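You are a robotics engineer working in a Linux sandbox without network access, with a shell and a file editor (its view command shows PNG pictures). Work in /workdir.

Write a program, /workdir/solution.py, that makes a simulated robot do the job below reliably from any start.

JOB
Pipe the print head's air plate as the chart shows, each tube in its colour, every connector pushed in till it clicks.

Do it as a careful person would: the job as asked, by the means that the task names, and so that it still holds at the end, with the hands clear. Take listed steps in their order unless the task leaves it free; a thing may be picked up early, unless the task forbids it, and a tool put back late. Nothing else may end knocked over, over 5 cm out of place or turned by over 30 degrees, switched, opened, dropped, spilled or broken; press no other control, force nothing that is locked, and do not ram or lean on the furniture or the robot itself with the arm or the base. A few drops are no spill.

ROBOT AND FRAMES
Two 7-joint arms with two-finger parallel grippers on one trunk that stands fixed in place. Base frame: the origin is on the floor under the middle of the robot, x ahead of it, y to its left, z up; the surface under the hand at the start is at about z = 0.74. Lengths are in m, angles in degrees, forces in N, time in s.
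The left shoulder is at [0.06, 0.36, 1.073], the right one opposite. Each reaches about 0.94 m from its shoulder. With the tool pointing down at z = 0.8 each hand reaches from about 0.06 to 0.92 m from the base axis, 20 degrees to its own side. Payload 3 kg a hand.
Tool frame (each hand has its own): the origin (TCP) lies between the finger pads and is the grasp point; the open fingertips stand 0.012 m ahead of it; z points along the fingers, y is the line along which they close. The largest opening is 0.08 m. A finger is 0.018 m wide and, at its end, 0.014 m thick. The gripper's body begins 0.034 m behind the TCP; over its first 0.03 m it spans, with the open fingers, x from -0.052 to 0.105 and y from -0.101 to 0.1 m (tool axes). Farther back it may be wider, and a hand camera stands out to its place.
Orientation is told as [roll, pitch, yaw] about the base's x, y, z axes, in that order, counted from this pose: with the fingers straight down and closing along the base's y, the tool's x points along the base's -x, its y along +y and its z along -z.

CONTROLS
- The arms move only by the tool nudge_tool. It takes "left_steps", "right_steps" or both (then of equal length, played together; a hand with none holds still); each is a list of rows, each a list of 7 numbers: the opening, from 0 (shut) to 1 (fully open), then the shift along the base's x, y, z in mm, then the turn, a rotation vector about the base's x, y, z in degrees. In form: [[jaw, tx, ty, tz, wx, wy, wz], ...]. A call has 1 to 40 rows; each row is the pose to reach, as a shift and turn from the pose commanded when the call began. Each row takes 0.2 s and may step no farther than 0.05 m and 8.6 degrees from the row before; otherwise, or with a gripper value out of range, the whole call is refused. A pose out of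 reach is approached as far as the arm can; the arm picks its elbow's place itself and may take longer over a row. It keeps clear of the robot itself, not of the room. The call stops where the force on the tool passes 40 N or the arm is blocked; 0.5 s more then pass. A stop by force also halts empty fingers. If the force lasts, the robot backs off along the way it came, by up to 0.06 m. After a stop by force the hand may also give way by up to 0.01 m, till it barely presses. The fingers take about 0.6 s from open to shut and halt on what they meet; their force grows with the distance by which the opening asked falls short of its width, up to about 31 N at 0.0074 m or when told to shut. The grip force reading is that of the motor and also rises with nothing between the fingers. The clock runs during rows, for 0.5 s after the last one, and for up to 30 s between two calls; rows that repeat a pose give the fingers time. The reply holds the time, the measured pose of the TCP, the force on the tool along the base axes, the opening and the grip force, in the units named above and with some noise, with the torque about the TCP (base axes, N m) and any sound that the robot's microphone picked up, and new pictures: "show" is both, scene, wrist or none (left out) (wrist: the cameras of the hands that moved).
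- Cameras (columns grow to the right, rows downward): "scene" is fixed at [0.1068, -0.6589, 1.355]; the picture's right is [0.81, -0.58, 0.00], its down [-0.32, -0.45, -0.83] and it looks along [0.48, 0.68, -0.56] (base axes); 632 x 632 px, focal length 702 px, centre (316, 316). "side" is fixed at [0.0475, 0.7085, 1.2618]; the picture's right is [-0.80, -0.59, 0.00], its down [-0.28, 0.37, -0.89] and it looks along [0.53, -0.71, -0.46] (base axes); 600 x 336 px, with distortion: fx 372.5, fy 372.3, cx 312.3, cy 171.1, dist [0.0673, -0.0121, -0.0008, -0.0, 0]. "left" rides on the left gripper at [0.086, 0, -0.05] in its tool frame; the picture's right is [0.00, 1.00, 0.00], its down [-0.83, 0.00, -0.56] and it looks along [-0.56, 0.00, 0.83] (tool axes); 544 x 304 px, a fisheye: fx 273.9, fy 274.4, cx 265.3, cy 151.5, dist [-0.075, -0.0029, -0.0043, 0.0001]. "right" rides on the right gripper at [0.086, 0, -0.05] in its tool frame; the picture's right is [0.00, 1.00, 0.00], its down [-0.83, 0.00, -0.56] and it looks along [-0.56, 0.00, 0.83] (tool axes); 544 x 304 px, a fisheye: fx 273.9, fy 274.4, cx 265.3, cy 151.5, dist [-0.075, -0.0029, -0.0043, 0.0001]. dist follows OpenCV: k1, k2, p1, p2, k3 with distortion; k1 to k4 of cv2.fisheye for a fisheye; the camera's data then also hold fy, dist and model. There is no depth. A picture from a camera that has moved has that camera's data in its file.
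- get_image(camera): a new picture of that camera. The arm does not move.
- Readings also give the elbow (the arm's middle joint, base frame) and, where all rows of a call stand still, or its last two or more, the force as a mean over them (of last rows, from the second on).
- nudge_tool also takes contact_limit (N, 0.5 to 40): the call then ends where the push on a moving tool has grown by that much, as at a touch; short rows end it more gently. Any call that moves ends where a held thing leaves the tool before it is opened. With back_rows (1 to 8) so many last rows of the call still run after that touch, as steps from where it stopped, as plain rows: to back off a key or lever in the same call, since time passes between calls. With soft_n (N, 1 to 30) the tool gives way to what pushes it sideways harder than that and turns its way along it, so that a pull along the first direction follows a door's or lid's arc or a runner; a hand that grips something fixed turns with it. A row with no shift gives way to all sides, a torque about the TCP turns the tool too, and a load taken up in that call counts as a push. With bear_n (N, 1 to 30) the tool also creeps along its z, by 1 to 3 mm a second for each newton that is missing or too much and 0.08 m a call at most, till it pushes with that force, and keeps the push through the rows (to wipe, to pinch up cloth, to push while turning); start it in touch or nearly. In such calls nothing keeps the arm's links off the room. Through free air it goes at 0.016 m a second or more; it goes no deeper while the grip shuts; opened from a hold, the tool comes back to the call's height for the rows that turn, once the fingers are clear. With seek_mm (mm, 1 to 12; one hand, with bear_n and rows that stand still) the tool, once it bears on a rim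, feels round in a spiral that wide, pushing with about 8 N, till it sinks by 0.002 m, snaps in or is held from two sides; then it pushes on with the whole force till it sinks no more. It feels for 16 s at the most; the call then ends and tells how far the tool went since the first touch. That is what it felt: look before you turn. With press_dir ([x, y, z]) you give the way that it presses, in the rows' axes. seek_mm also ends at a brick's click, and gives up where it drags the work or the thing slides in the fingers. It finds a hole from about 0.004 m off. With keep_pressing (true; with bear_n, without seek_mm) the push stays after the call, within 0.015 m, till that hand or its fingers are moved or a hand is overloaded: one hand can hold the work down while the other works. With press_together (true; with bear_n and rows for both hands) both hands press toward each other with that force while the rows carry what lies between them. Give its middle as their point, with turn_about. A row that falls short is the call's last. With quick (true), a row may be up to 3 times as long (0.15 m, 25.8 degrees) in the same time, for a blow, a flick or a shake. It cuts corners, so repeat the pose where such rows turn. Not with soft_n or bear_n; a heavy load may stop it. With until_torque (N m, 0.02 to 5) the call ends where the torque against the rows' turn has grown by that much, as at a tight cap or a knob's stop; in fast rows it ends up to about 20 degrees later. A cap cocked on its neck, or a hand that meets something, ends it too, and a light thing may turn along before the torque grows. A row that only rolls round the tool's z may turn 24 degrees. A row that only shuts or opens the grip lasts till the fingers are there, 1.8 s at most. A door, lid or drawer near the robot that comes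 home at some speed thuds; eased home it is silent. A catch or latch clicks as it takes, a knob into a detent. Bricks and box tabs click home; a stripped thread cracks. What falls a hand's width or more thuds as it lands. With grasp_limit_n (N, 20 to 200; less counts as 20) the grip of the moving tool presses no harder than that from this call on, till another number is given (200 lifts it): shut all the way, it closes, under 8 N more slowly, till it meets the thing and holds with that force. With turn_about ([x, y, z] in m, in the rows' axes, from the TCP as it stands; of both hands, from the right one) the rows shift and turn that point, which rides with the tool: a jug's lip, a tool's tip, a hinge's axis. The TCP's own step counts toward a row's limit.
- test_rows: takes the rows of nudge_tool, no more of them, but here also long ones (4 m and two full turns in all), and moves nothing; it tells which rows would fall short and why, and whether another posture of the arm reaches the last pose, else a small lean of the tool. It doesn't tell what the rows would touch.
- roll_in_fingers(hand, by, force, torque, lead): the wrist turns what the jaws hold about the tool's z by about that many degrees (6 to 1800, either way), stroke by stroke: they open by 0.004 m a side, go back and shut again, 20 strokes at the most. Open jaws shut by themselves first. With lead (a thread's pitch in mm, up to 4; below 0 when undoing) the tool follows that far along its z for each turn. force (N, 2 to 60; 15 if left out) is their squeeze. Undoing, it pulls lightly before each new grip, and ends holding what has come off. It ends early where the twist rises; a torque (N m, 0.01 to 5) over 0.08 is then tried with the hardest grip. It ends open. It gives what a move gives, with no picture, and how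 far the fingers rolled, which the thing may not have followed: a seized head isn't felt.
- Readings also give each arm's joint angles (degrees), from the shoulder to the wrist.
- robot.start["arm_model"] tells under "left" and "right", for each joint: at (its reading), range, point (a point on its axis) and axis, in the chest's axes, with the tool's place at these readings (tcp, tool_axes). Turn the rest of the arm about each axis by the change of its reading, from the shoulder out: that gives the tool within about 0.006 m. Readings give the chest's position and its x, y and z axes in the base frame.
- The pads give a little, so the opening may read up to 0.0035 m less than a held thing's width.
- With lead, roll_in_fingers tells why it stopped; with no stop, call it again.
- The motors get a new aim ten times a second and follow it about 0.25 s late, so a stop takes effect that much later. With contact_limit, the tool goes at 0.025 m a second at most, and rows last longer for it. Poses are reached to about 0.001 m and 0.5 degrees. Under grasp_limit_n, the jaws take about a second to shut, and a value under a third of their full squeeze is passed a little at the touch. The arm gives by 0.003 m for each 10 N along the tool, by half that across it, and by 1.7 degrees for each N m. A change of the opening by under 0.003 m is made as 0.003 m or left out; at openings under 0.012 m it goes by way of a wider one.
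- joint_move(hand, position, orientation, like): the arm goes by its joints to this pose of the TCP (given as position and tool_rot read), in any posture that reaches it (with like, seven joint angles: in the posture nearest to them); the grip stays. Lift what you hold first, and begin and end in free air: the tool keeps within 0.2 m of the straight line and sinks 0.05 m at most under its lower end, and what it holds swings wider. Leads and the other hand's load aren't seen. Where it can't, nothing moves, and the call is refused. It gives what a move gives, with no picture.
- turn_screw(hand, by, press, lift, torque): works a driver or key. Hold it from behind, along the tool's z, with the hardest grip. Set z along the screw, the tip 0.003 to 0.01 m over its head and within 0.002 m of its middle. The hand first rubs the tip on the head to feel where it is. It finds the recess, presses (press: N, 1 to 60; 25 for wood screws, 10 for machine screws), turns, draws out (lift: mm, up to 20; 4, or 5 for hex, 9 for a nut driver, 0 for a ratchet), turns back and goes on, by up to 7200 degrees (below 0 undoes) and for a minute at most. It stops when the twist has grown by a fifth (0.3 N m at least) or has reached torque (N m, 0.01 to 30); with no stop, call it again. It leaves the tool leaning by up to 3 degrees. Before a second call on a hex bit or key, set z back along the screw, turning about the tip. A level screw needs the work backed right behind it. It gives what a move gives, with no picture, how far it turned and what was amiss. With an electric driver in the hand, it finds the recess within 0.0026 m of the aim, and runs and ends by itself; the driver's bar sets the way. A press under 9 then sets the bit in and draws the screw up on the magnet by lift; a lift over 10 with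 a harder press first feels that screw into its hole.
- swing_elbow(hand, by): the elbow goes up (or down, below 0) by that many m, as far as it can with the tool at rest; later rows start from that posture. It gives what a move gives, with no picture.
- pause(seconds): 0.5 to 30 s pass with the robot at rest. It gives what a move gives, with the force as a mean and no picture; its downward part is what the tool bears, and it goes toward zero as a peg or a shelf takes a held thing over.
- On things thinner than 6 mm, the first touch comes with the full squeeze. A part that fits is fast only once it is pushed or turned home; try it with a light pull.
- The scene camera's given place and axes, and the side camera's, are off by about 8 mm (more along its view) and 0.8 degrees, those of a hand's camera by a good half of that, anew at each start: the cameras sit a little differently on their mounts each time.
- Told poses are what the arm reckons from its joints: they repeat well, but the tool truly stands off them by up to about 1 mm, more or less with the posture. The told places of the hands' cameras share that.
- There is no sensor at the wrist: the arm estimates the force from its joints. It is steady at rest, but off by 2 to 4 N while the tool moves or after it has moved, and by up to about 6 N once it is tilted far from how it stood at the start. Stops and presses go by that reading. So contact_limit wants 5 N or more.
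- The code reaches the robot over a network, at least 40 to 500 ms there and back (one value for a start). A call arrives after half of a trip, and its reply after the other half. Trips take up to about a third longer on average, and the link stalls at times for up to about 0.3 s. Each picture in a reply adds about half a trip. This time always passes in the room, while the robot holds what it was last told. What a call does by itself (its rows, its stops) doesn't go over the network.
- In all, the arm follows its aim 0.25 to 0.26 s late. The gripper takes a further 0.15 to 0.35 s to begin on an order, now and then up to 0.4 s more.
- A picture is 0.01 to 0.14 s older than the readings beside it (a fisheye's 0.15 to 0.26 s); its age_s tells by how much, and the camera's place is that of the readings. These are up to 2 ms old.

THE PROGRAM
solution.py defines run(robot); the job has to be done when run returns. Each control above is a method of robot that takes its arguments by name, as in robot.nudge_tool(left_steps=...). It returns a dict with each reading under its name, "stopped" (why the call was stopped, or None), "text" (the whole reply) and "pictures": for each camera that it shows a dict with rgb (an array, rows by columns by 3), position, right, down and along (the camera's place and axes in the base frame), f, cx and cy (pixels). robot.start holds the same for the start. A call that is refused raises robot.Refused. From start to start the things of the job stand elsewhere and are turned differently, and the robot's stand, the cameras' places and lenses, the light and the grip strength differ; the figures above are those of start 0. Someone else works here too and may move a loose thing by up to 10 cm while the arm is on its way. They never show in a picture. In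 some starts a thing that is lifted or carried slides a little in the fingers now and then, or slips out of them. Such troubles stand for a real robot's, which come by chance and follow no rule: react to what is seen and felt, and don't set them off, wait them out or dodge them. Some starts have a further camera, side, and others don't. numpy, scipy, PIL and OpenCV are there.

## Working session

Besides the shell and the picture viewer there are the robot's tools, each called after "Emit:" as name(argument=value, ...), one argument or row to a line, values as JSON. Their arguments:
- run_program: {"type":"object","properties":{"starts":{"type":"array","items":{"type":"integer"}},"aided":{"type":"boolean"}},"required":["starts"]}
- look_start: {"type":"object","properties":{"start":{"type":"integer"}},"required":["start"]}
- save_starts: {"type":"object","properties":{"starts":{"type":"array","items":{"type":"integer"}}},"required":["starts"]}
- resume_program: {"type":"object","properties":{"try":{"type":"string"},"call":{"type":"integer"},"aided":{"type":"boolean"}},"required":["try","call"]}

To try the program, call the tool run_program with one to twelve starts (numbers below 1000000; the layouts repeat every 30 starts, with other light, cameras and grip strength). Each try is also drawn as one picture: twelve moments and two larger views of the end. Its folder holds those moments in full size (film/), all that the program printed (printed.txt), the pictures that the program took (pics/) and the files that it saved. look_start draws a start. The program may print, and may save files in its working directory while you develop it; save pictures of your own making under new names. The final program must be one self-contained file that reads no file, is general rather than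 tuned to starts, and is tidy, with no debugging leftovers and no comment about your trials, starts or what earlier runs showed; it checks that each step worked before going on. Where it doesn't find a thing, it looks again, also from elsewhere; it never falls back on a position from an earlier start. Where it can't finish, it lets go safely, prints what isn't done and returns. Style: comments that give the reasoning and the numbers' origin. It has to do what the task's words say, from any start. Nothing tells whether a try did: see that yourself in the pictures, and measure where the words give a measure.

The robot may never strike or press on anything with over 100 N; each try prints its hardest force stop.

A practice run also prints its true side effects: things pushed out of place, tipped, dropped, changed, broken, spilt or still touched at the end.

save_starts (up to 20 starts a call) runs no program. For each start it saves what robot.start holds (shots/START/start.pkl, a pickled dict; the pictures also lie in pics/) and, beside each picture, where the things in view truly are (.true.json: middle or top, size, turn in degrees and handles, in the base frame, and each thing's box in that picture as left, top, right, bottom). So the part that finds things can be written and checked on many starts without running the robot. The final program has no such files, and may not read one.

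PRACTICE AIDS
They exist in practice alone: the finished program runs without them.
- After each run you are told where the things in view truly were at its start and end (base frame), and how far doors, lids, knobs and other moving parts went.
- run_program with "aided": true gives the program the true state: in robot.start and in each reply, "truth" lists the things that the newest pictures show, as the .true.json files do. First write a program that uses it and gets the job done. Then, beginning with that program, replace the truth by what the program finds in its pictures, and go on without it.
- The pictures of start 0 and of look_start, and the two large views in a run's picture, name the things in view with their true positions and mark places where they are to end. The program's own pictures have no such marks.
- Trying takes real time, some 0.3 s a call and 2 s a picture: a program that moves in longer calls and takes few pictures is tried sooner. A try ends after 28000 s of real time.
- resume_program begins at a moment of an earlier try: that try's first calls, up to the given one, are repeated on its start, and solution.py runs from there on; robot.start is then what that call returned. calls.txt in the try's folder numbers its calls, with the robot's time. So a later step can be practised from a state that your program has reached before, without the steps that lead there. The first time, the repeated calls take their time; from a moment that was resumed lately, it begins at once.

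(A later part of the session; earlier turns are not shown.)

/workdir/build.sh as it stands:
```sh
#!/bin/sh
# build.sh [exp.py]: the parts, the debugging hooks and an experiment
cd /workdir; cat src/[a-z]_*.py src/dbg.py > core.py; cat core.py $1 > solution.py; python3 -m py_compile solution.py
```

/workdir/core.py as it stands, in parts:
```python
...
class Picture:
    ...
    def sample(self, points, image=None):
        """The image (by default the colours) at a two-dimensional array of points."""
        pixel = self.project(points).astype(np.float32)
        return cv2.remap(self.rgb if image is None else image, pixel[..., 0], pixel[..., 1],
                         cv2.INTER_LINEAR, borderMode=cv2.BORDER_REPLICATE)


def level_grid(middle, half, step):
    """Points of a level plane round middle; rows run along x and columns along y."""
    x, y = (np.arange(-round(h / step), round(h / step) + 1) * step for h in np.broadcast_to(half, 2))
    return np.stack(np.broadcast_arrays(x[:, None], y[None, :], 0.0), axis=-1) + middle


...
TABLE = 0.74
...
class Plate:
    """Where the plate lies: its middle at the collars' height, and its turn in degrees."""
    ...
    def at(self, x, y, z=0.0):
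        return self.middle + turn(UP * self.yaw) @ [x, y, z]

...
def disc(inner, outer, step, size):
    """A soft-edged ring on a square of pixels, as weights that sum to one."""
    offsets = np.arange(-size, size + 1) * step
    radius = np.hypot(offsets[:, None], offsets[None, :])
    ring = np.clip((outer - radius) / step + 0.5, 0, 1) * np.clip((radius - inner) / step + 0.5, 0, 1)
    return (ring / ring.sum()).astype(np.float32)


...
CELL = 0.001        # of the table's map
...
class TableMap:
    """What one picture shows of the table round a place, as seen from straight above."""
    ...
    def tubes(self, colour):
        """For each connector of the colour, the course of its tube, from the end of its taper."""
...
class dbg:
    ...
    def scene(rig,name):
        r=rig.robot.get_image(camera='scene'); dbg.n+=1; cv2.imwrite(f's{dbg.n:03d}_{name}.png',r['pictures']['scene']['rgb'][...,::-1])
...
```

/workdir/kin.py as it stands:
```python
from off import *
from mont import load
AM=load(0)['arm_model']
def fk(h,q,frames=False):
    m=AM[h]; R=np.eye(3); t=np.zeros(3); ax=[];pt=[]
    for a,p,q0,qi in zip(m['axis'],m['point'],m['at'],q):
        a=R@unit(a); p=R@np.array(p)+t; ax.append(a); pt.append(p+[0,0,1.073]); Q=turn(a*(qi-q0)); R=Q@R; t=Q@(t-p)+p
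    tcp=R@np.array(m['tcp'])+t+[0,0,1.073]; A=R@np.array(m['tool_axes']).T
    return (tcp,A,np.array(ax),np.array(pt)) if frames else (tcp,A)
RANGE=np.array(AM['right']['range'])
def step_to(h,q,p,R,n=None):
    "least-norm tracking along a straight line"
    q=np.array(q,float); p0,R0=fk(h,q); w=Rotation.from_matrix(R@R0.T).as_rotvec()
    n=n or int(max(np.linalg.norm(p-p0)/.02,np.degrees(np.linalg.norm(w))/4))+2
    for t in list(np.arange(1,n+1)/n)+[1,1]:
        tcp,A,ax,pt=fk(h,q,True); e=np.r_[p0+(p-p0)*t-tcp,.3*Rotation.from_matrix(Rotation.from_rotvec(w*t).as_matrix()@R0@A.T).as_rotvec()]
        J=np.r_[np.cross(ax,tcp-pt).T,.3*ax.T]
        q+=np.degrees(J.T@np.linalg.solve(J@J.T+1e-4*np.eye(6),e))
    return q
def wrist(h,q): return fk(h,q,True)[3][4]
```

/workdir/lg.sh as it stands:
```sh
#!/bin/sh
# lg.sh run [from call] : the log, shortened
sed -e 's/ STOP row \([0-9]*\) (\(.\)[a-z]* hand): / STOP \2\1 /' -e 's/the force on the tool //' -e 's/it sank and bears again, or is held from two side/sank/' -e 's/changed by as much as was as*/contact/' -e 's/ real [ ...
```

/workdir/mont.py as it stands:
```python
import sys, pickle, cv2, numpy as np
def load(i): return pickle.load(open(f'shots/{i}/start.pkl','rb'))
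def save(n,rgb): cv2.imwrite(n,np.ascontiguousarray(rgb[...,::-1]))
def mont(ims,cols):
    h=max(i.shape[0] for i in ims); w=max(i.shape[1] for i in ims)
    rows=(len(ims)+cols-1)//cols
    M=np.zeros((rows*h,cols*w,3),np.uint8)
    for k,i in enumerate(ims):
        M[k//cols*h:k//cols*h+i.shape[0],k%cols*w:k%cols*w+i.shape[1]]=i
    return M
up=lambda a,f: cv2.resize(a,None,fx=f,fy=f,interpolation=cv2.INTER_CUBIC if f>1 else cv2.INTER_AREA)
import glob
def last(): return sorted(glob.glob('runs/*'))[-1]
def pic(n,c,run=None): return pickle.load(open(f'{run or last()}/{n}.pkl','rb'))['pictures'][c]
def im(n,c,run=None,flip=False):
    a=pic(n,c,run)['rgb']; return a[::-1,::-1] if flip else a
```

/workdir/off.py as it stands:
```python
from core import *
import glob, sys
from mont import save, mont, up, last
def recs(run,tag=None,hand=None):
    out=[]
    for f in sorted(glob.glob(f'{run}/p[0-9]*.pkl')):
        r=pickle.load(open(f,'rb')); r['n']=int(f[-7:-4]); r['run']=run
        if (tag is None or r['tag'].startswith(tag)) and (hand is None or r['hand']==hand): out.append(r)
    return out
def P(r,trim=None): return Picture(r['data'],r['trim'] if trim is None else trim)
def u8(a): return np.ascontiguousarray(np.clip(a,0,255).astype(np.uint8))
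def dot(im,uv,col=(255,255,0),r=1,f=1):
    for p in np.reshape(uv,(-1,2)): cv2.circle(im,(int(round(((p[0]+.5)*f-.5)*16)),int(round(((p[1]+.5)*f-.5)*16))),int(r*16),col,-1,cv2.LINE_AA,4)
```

```bash
cd /workdir; for d in runs/046_start*; do echo "$d snaps $(grep -c "heard: snap" $d/log.txt) pops $(grep -c "STOP.*pop" $d/log.txt) thuds $(grep -c thud $d/log.txt) trouble $(grep -c TROUBLE $d/log.txt) caught $(grep -c CAUGHT $d/log.txt) none $(grep -c 'held none' $d/log.txt) locates $(grep -c locate $d/log.txt) over $(grep -c '  over' $d/log.txt)"; done; ./lg.sh 046_start57 30 | grep "^== SQUEEGEE UP" | cut -c1-2300; grep "TROUBLE" -A1 runs/046_start57/log.txt | grep " q " | cut -c1-260; ./lg.sh 046_start56 30 | grep "^== LIFT UP" | cut -c1-700; ls runs/046_start57/s*trouble*
```

```text
runs/046_start46 snaps 14 pops 0 thuds 0 trouble 0 caught 0 none 0 locates 17 over 7
runs/046_start47 snaps 14 pops 0 thuds 0 trouble 0 caught 0 none 1 locates 18 over 7
runs/046_start48 snaps 14 pops 0 thuds 0 trouble 0 caught 0 none 0 locates 17 over 7
runs/046_start50 snaps 14 pops 0 thuds 0 trouble 0 caught 0 none 0 locates 18 over 8
runs/046_start51 snaps 14 pops 0 thuds 0 trouble 0 caught 0 none 0 locates 17 over 7
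runs/046_start53 snaps 14 pops 0 thuds 0 trouble 0 caught 0 none 0 locates 19 over 7
runs/046_start54 snaps 14 pops 0 thuds 0 trouble 0 caught 0 none 0 locates 17 over 7
runs/046_start56 snaps 14 pops 0 thuds 0 trouble 1 caught 0 none 0 locates 17 over 7
runs/046_start57 snaps 14 pops 2 thuds 0 trouble 4 caught 4 none 0 locates 56 over 8
runs/046_start58 snaps 14 pops 0 thuds 0 trouble 0 caught 0 none 2 locates 19 over 7
runs/046_start59 snaps 14 pops 0 thuds 0 trouble 0 caught 0 none 0 locates 17 over 7
== SQUEEGEE UP call 196 t 386.5|best left orange 0.0 [0.506,0.235,0.744] -79.7428 0.118|over -0.5 0.6489|locate 216 off [-0.2,-6.6,1.4] tilt [-3.1,2.4] 1.0 0.94 |held 220 [6.8,-6.1] |call 223 SHORT right 1|elbow 223 [-32.0,9.0,60.0,129.0,41.0,19.0,-71.0]|port SQUEEGEE UP 2 [-0.1,0.358,0.774] [-6.1,-6.5,-6.5]|held 230 [7.3,-6.5] tip [-0.4,0.7,1.7]  |call 232 452.9 STOP r5 sank ['snap']|held 232 [7.3,-6.5] tip [0.1,1.1,-10.7] snap |call 235 458.4 STOP r4 passed its limit at 59 N (t|TROUBLE a move was stopped: stopped in row 4 (right hand): passed its limit at 59 N (the readings are from after the stop); the commanded pose is now |call 235 t 458.4 l [0.629,-0.03,1.005] [42,0,-155] r [0.591,-0.12,0.849] [-5,-30,76]|call 243 SHORT right (row 1: the arm can't take that pose from this posture; short by 0.0 m and 3.0 degrees)|call 244 482.7 STOP r2 contact|call 245 484.1 STOP r4 contact|CAUGHT call 245 t 484.1 l [0.46,0.36,1.12] [0,0,-90] r [0.592,-0.121,0.858] [-9,-30,77]|call 249 489.8 STOP r7 contact|call 250 491.2 STOP r4 contact|CAUGHT call 250 t 491.2 l [0.46,0.36,1.12] [0,0,-90] r [0.602,-0.13,0.856] [-12,-31,78]|call 254 OFF right 0.0051 0 [-23,38,46,141,13,-13,-77]|call 255 499.9 STOP r5 contact|CAUGHT call 255 t 499.9 l [0.46,0.359,1.12] [0,0,-90] r [0.555,-0.112,0.827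] [-12,-33,80]|call 257 OFF right 0.0051 0 [-22,41,44,136,11,-13,-78]
== SQUEEGEE UP call 264 t 525.5|call 269 542.7 STOP  ['pop']|unplug pop call 269 t 542.7 l [0.46,0.36,1.12] [0,0,-90] r [0.606,-0.078,0.846] [0,-38,60]|locate 279 off [6.9,41.7,-23.8] tilt [-7.0,-0.3] 0.95 0.86 |tube 283 [25.5,-8.0,0.0] 0.5742|handed call 287 t 581.5 l [0.533,0.036,1.179] [-112,90,-42] r [0.499,0.0,1.36] [0,0,70]|seesaw call 294 t 590.7 l [0.533,0.034,1.229] [0,10,70] r [0.476,-0.065,1.079] [1,-80,68]|locate 306 off [-0.2,-2.3,28.6] tilt [-15.3,33.3] 0.53 0.48 |locate 310 off [-1.6,0.9,26.1] tilt [-19.1,39.5] 0.49 0.72 |call 313 SHORT right (row 3: the arm would meet the other arm; short by 0.009 m and 0.0 degrees)|call 313 OFF right 0.0371 0.1 [-24,22,68,102,4,64,-80]|locate 314 off [2.5,-5.6,5.4] tilt [-17.8,30.3] 0.52 0.45 |locate 318 off [-68.1,-33.0,89.4] tilt [-9.7,1.2] 0.83 0.71 |locate 322 off [-0.138,0.392,-0.885] tilt [-8.2,-1.0] 1.0 0.91 |held 326 [1.8,-8.7] |locate 332 off [3.1,1.2,-0.8] tilt [-5.6,0.3] 1.0 0.89 |held 336 [9.5,-4.8] |call 339 SHORT right 1|elbow 339 [-39.0,12.0,67.0,130.0,33.0,17.0,-65.0]|port SQUEEGEE UP 2 [-0.097,0.957,0.442] [-4.8,-5.2,-6.5]|held 346 [9.5,-5.2] tip [-0.3,-0.2,2.3]  |call 348 679.7 STOP r5 sank ['snap']|held 348 [9.5,-5.2] tip [0.5,-0.1,-9.4] snap |call 352 687.1 STOP r5 passed its limit at 82 N (t|TROUBLE a move was stopped: stopped in row 5 (right hand): passed its limit at 82 N (the readings are from after the stop); the commanded pose is now |call 352 t 687.1 l [0.628,-0.028,0.892] [42,0,-155] r [0.57,-0.188,0.797] [0,-26,98]
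== SQUEEGEE UP call 366 t 734.7|call 371 752.1 STOP  ['pop']|unplug pop call 371 t 752.1 l [0.46,0.36,1.12] [0,0,-90] r [0.605,-0.078,0.846] [0,-38,60]|locate 381 off [26.6,22.2,6.5] tilt [-38.2,-18.4] 0.45 0.78 |tube 385 [-2.0,19.5,0.0] 0.6185|handed call 389 t 792.5 l [0.526,0.044,1.209] [140,90,-150] r [0.5,0.0,1.36] [0,0,70]|seesaw call 396 t 800.5 l [0.525,0.042,1.258] [0,10,70] r [0.486,-0.036,1.125] [-2,-80,71]|locate 407 off [-17.7,6.7,39.7] tilt [17.8,-44.9] 0.39 0.54 |locate 411 off [-16.7,4.3,40.4] tilt [17.4,-42.2] 0.65 0.81 |call 414 SHORT right (row 3: the arm would meet the other arm; short by 0.018 m and 0.0 degrees)|call 414 OFF right 0.0454 0.1 [-28,16,71,104,10,65,-82]|locate 415 off [-0.8,1.6,-1.0] tilt [15.9,-40.4] 0.95 0.9 |call 416 SHORT right (row 4: the arm would meet the other arm; short by 0.005 m and 3.0 degrees)|call 416 OFF right 0.0259 17.8 [-11,84,114,87,-73,117,-29]|call 417 SHORT right (row 1: the arm would meet the other arm; short by 0.01 m and 3.0 degrees)|call 417 OFF right 0.0603 17.9 [-11,84,114,87,-73,117,-29]|locate 423 off [-1.6,-1.5,-0.5] tilt [17.5,-40.2] 0.88 0.89 |call 424 SHORT right (row 4: the arm would meet the other arm; short by 0.011 m and 6.0 degrees)|call 424 OFF right 0.0371 20.8 [-14,69,101,84,-59,104,-35]|call 425 SHORT right (row 1: the arm would meet the other arm; short by 0.009 m and 3.0 degrees)|call 425 OFF right 0.0656 20.9 [-14,70,101,84,-59,104,-35]|locate 431 off [-2.2,0.9,-1.6] tilt [17.7,-31.6] 0.88 0.69 |locate 435 off [-1.7,-0.8,-1.1] tilt [18.3,-40.5] 0.89 0.88 |locate 439 off [0.437,-0.14,-0.18] tilt [18.3,-39.9] 0.89 0.89 |call 440 SHORT right (row 5: the arm would meet the other arm; short by 0.013 m and 8.0 degrees)|call 440 OFF right 0.0257 15.1 [-11,68,98,81,-57,109,-31]|call 441 SHORT right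 (row 1: the arm would meet the other arm; short by 0.01 m and 3.0 degrees)|call 441 OFF right 0.0586 15.1 [-11,68,98,81,-57,109,-31]|locate 447 off [-0.6,-1.7,-1.4] tilt [19.2,-40.3] 0.86 0.88 |call 448 SHORT right (row 5: the arm would meet the other arm; short by 0.003 m and 2.0 degrees)|call 448 OFF right 0.0166 8.7 [-11,64,96,84,-59,109,-33]|call 449 SHORT right (row 1: the arm would meet the other arm; short by 0.009 m and 1.0 degrees)|call 449 OFF right 0.0546 8.8 [-11,64,96,84,-59,109,-3
== SQUEEGEE UP call 498 t 955.1|locate 505 off [-12.1,-10.2,41.8] tilt [-10.1,40.1] 0.43 0.51 |locate 509 off [-16.8,4.0,39.8] tilt [16.7,-41.7] 0.69 0.79 |call 512 SHORT right (row 3: the arm would meet the other arm; short by 0.008 m and 0.0 degrees)|call 512 OFF right 0.0357 0.2 [-27,21,72,103,5,65,-79]|locate 513 off [-0.011,0.139,-0.585] tilt [15.3,-39.6] 0.93 0.88 |call 514 SHORT right (row 4: the arm would meet the other arm; short by 0.005 m and 3.0 degrees)|call 514 OFF right 0.0264 17.0 [-12,82,113,87,-71,115,-30]|call 515 SHORT right (row 1: the arm would meet the other arm; short by 0.01 m and 3.0 degrees)|call 515 OFF right 0.0604 17.0 [-12,83,113,87,-71,115,-30]|locate 521 off [-1.6,-0.6,-0.2] tilt [15.9,-28.1] 0.9 0.68 |locate 525 off [-1.47,-1.005,-0.143] tilt [16.8,-40.5] 0.86 0.91 |locate 529 off [-0.865,1.453,-0.77] tilt [9.2,-34.9] 0.87 0.68 |locate 533 off [0.584,0.295,-0.349] tilt [17.8,-39.3] 0.71 0.93 |locate 537 off [0.206,0.308,0.181] tilt [17.9,-39.6] 0.7 0.96 |call 538 SHORT right (row 5: the arm would meet the other arm; short by 0.013 m and 8.0 degrees)|call 538 OFF right 0.0249 15.3 [-16,67,99,87,-58,104,-26]|call 539 SHORT right (row 1: the arm would meet the other arm; short by 0.009 m and 2.0 degrees)|call 539 OFF right 0.0631 15.3 [-16,67,99,88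,-58,104,-26]|locate 545 off [-3.0,0.3,-1.4] tilt [10.2,-34.7] 0.89 0.7 |locate 549 off [-2.3,-0.5,-1.1] tilt [17.4,-39.1] 0.89 0.92 |locate 553 off [0.094,0.268,-0.106] tilt [17.7,-39.2] 0.89 0.88 |call 554 SHORT right (row 5: the arm would meet the other arm; short by 0.01 m and 6.0 degrees)|call 554 OFF right 0.0237 13.7 [-10,67,97,80,-56,109,-31]|call 555 SHORT right (row 1: the arm would meet the other arm; short by 0.01 m and 2.0 degrees)|call 555 OFF right 0.0577 13.6 [-10,67,97,80,-56,109,-31]|locate 561 off [-1.2,-2.1,-1.4] tilt [18.9,-39.9] 0.87 0.87 |call 562 SHORT right (row 6: the arm would meet the other arm; short by 0.014 m and 7.0 degrees)|call 562 OFF right 0.0148 7.5 [-10,65,96,84,-59,109,-32]|call 563 SHORT right (row 1: the arm would meet the other arm; short by 0.009 m and 1.0 degrees)|call 563 OFF right 0.0539 7.5 [-10,65,96,84,-59,109,-32]|call 566 SHORT right (row 1: the arm would meet the other arm; short by 0.005 m and 2.0 degrees)|call 566 OFF right 0.0755 29
 call 235 t 458.4 real 957 l [0.629,-0.03,1.005] [42,0,-155] op 0.0024 q [36,18,-1,113,64,22,-176] r [0.591,-0.12,0.849] [-5,-30,76] op 0.0221 q [-24,32,46,133,16,3,-78]
 call 352 t 687.1 real 1393 l [0.628,-0.028,0.892] [42,0,-155] op 0.0024 q [24,31,13,110,79,14,-196] r [0.57,-0.188,0.797] [0,-26,98] op 0.0216 q [-36,40,46,130,-6,22,-89]
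 call 491 t 936.4 real 1890 l [0.448,0.087,1.251] [102,0,-155] op 0.0024 q [-20,-46,37,157,138,77,-209] r [0.488,0.06,1.066] [19,4,106] op 0.0481 q [-8,83,110,82,-68,122,-21]
 call 589 t 1085.1 real 2164 l [0.448,0.086,1.251] [102,0,-155] op 0.0027 q [-20,-46,37,156,138,77,-209] r [0.487,0.061,1.065] [16,7,107] op 0.0481 q [-9,76,103,84,-65,118,-23]
== LIFT UP call 552 t 1224.7|best left green 80|best right green 80|best left green 80|best right green 80|best left green 80|best right green 80|best left green 80|best right green 80|TROUBLE no green tube was found|call 576 t 1269.5 l [0.459,0.359,1.119] [0,0,-90] r [0.46,-0.2,1.121] [0,-10,90]
== LIFT UP call 587 t 1289.9|best left green 80|best right green 80|best left green 80|best right green 80|best left green 80|best right green 2.7983 [0.423,-0.378,0.744] -98.3625 0.083|over -1.0 0.8282|call 611 1338.3 STOP r9 contact|locate 623 off [-2.1,-0.1,-11.0] tilt [0.7,-4.1] 0.99 0.88 |tube 627 [4.5,10.5,0.0] 0.7771|handed call 631 t 1377.8 l [0.515,0.046,1.211] [54,90,124] r [0.5,-0.0,1.359] [0,0,70]|seesaw call 638 t 1387.4 l [0.514,0.044,1.26] [0,10,70] r [0.486,-0.038,1.13] [2,-80,69]|locate 650 off [-14.4,0.2,0.2] tilt [-12.3,-2.9] 1.0 0.86 |held 654 [9.4,-4.0] |port LIFT UP 2 [-0.223,-0.247,-0.53] [-4.0,-4.4,-4.8]|held 663 [9.3,-4.4] tip [0.1,0.3,2.1]  |call 665 1452.8 STOP r5 
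runs/046_start57/s236_trouble.png
runs/046_start57/s353_trouble.png
runs/046_start57/s492_trouble.png
runs/046_start57/s590_trouble.png
```

```bash
cd /workdir && ls runs/046_start57 | grep "^[ps][12]" | tr '\n' ' '; python3 - <<'E'
import cv2,glob,json,pickle,numpy as np
def crop(d,f,W=540,r=.23):
    im=cv2.imread(f); c=json.load(open(sorted(glob.glob(d+'/pics/*scene.json'))[-1]))
    m=pickle.load(open(d+'/cal.pkl','rb'))[0]+[0,0,.06]-np.array(c['position']); z=m@c['along']; cx,cy=int(c['cx']+c['f']*(m@c['right'])/z),int(c['cy']+c['f']*(m@c['down'])/z)
    w=int(c['f']*r/z); k=np.pad(im,((300,300),(300,300),(0,0)))[cy+300-int(w*.8):cy+300+int(w*.8),cx+300-w:cx+300+w]
    k=cv2.resize(k,(W,int(W*.8)),interpolation=cv2.INTER_CUBIC); cv2.putText(k,f[5:],(3,15),0,.5,(0,255,255),1); return k
d='runs/046_start57'
fs=sorted(glob.glob(d+'/s*.png')); fs=[f for f in fs if 185<int(f.split('/s')[-1][:3])<260][:6]
ims=[crop(d,f) for f in fs]
cv2.imwrite('v/a.png',np.vstack([np.hstack(ims[:3]),np.hstack(ims[3:6])]))
E
```

```text
p1014.pkl p1016.pkl p1020.pkl p1029.pkl p1031.pkl p1049.pkl p114.pkl p117.pkl p122.pkl p133.pkl p135.pkl p139.pkl p144.pkl p146.pkl p159.pkl p161.pkl p165.pkl p174.pkl p176.pkl p195.pkl p198.pkl p203.pkl p214.pkl p216.pkl p220.pkl p225.pkl p227.pkl p277.pkl p279.pkl p281.pkl p283.pkl p287.pkl p293.pkl p294.pkl s1043_lean.png s1050_lean.png s1051_end.png s107_lean.png s115_lean.png s189_lean.png s196_lean.png s236_trouble.png s246_caught.png s251_caught.png s256_caught.png 
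```

View /workdir/v/a.png

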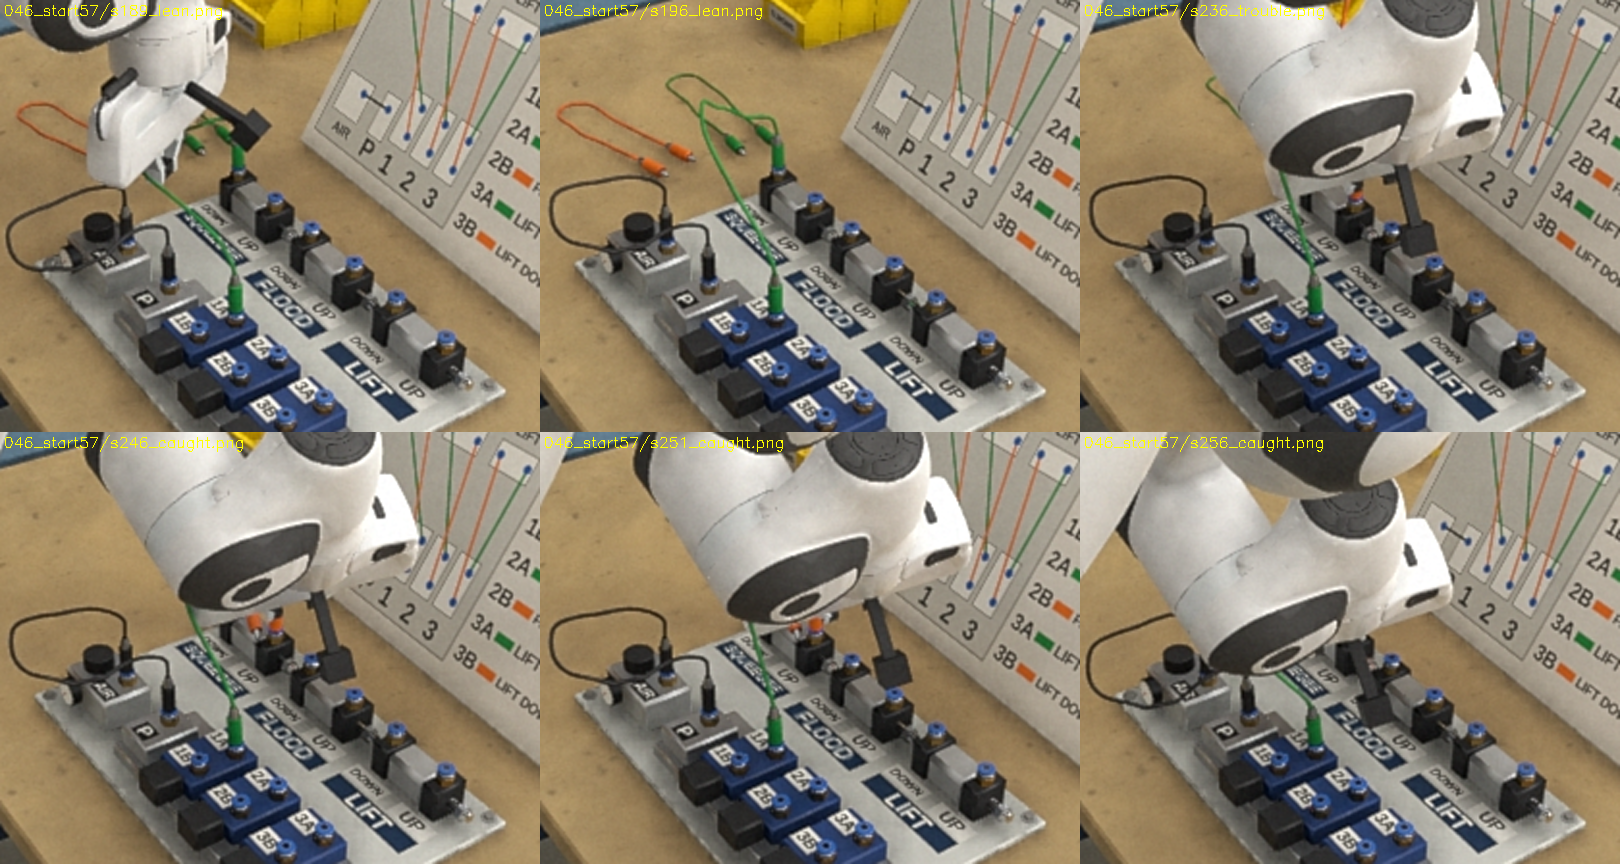

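```bash
cd /workdir && cat > t52.py <<'E'
from off import *
run='runs/046_start56'; m,yaw,trim=pickle.load(open(run+'/cal.pkl','rb')); pl=Plate(m,yaw); ims=[]
rs=[r for r in recs(run,'table','right') if r['n']>552]
for r,spot in list(zip(rs,[(0, 0.32), (0.12, 0.25), (-0.08, 0.25), (0, 0.46)]*2))[:4]:
    mid=np.r_[pl.at(spot[0],-spot[1])[:2],TABLE]; pic=P(r); t=TableMap(pic,mid,(0.36,0.24))
    grid=level_grid([mid[0],mid[1],TABLE+.004],(0.36,0.24),CELL); im=u8(pic.sample(grid))
    core=cv2.morphologyEx((t.like['green']>0.6).astype(np.uint8),cv2.MORPH_OPEN,(disc(-1,3.6,1,4)>0.01).astype(np.uint8)); L,n=ndimage.label(core); o=[]
    for l in range(1,n+1):
        c=np.argwhere(L==l); o.append((np.sqrt(12*np.linalg.eigvalsh(np.cov(c.T))).round(1).tolist(),(t.corner[:2]+c.mean(0)*CELL).round(3).tolist()))
    print(r['n'],o,[ (p[0].round(3).tolist(),round(float(c.mean()),2)) for p,c in t.tubes('green')])
    i,j=((np.array([.44,-.38])-t.corner[:2])/CELL).astype(int); sl=np.s_[max(i-100,0):i+100,max(j-130,0):j+130]
    a=np.zeros((200,260,3),np.uint8); b=a.copy(); x=im[sl]; a[:x.shape[0],:x.shape[1]]=x; y=u8(np.dstack([t.foreign*120,t.like['green']*255,core*255]))[sl]; b[:y.shape[0],:y.shape[1]]=y
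    ims.append(up(np.vstack([a,b]),1.5))
save('v/a.png',mont(ims,4))
E
./build.sh; python3 t52.py; grep -n "chart\|CHART" dry.py | head -12
```

```text
557 [([11.3, 22.6], [0.462, -0.305]), ([11.6, 23.2], [0.497, -0.324])] []
563 [([11.8, 22.3], [0.46, -0.307]), ([11.8, 22.9], [0.496, -0.326]), ([6.7, 7.6], [0.808, -0.161])] []
569 [([10.5, 23.2], [0.462, -0.305]), ([11.2, 23.3], [0.498, -0.325]), ([12.0, 18.1], [0.536, -0.121]), ([7.5, 10.5], [0.54, -0.089]), ([9.9, 21.7], [0.846, -0.164])] [([0.542, -0.099, 0.744], 0.05)]
575 [([11.9, 23.1], [0.462, -0.302]), ([11.6, 23.0], [0.497, -0.322])] []
73:    for k in which: dbg.tube=CHART[k][2]; p.pipe(*CHART[k])
```

View /workdir/v/a.png

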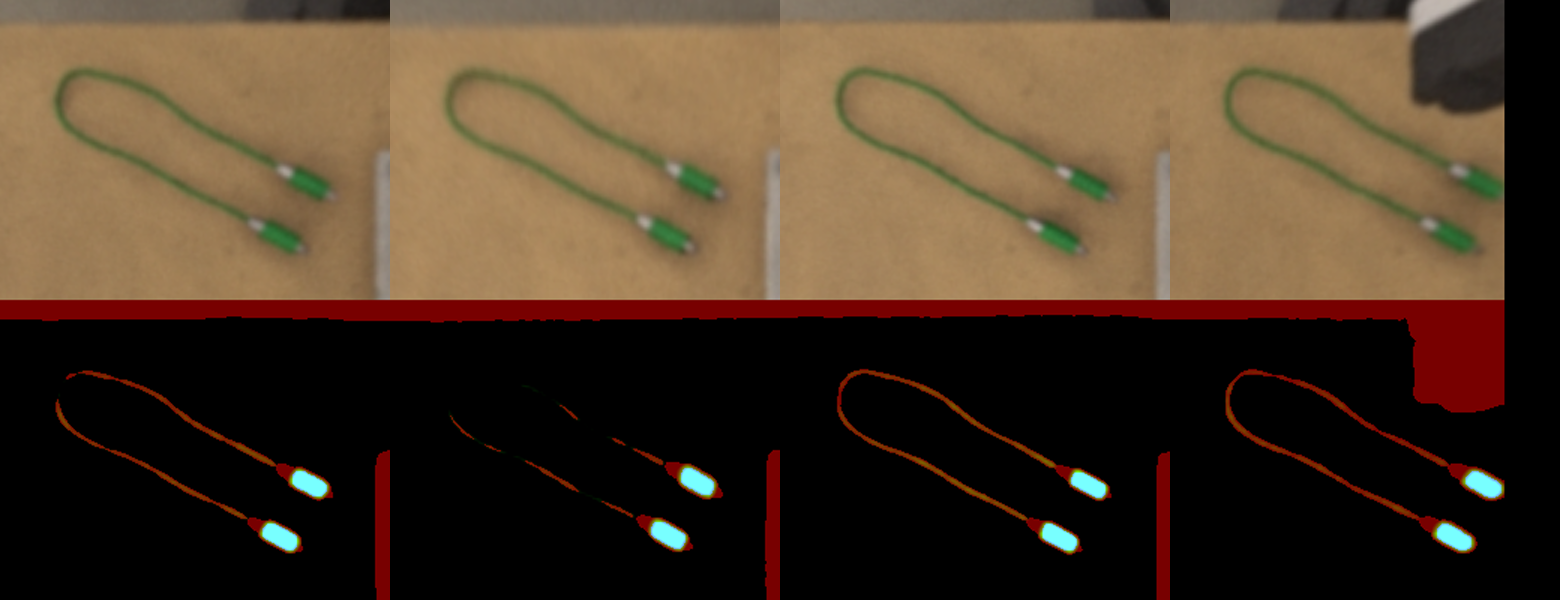

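```bash
cd /workdir && ls && wc -l src/*.py && cat build.sh final.sh ed.py
```

```text
__pycache__
build.sh
cal0.pkl
core.py
d1.py
d2.py
dry.py
e1.py
e2.py
e3.py
ed.py
exp.py
exp_base.py
final.sh
kin.py
lg.sh
lib0.py
lib1.py
mont.py
off.py
pics
plates.pkl
rod.py
runs
shots
solution.py
src
src_c5
src_c6
src_c7
st.py
start0
starts.pkl
t1.py
t10.py
t11.py
t12.py
t13.py
t14.py
t15.py
t16.py
t17.py
t18.py
t19.py
t2.py
t20.py
t21.py
t22.py
t23.py
t24.py
t25.py
t26.py
t27.py
t28.py
t29.py
t3.py
t30.py
t31.py
t32.py
t33.py
t34.py
t35.py
t4.py
t40.py
t5.py
t50.py
t51.py
t52.py
t6.py
t7.py
t8.py
t9.py
tr.py
v
v1.py
v2.py
v3.py
v4.py
v5.py
vend.py
  112 src/a_geom.py
  103 src/b_rig.py
  131 src/c_plate.py
  152 src/d_table.py
   50 src/dbg.py
  169 src/e_fit.py
  628 src/f_steps.py
 1345 total
#!/bin/sh
# build.sh [exp.py]: the parts, the debugging hooks and an experiment
cd /workdir; cat src/[a-z]_*.py src/dbg.py > core.py; cat core.py $1 > solution.py; python3 -m py_compile solution.py
#!/bin/sh
# the single file without the debugging hooks
cd /workdir; cat src/[a-z]_*.py | grep -v '#DBG$' > solution.py; python3 -m py_compile solution.py
def sub(f,a,b,n=1):
    s=open(f).read(); assert s.count(a)>=1,(f,a[:50]); open(f,'w').write(s.replace(a,b,n))
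def between(f,a,b,new):
    s=open(f).read(); i=s.index(a); j=s.index(b,i) if b else len(s); open(f,'w').write(s[:i]+new+s[j:])
A='src/a_geom.py'; R='src/b_rig.py'; D='src/d_table.py'; E='src/e_fit.py'; F='src/f_steps.py'; C='src/c_plate.py'
```

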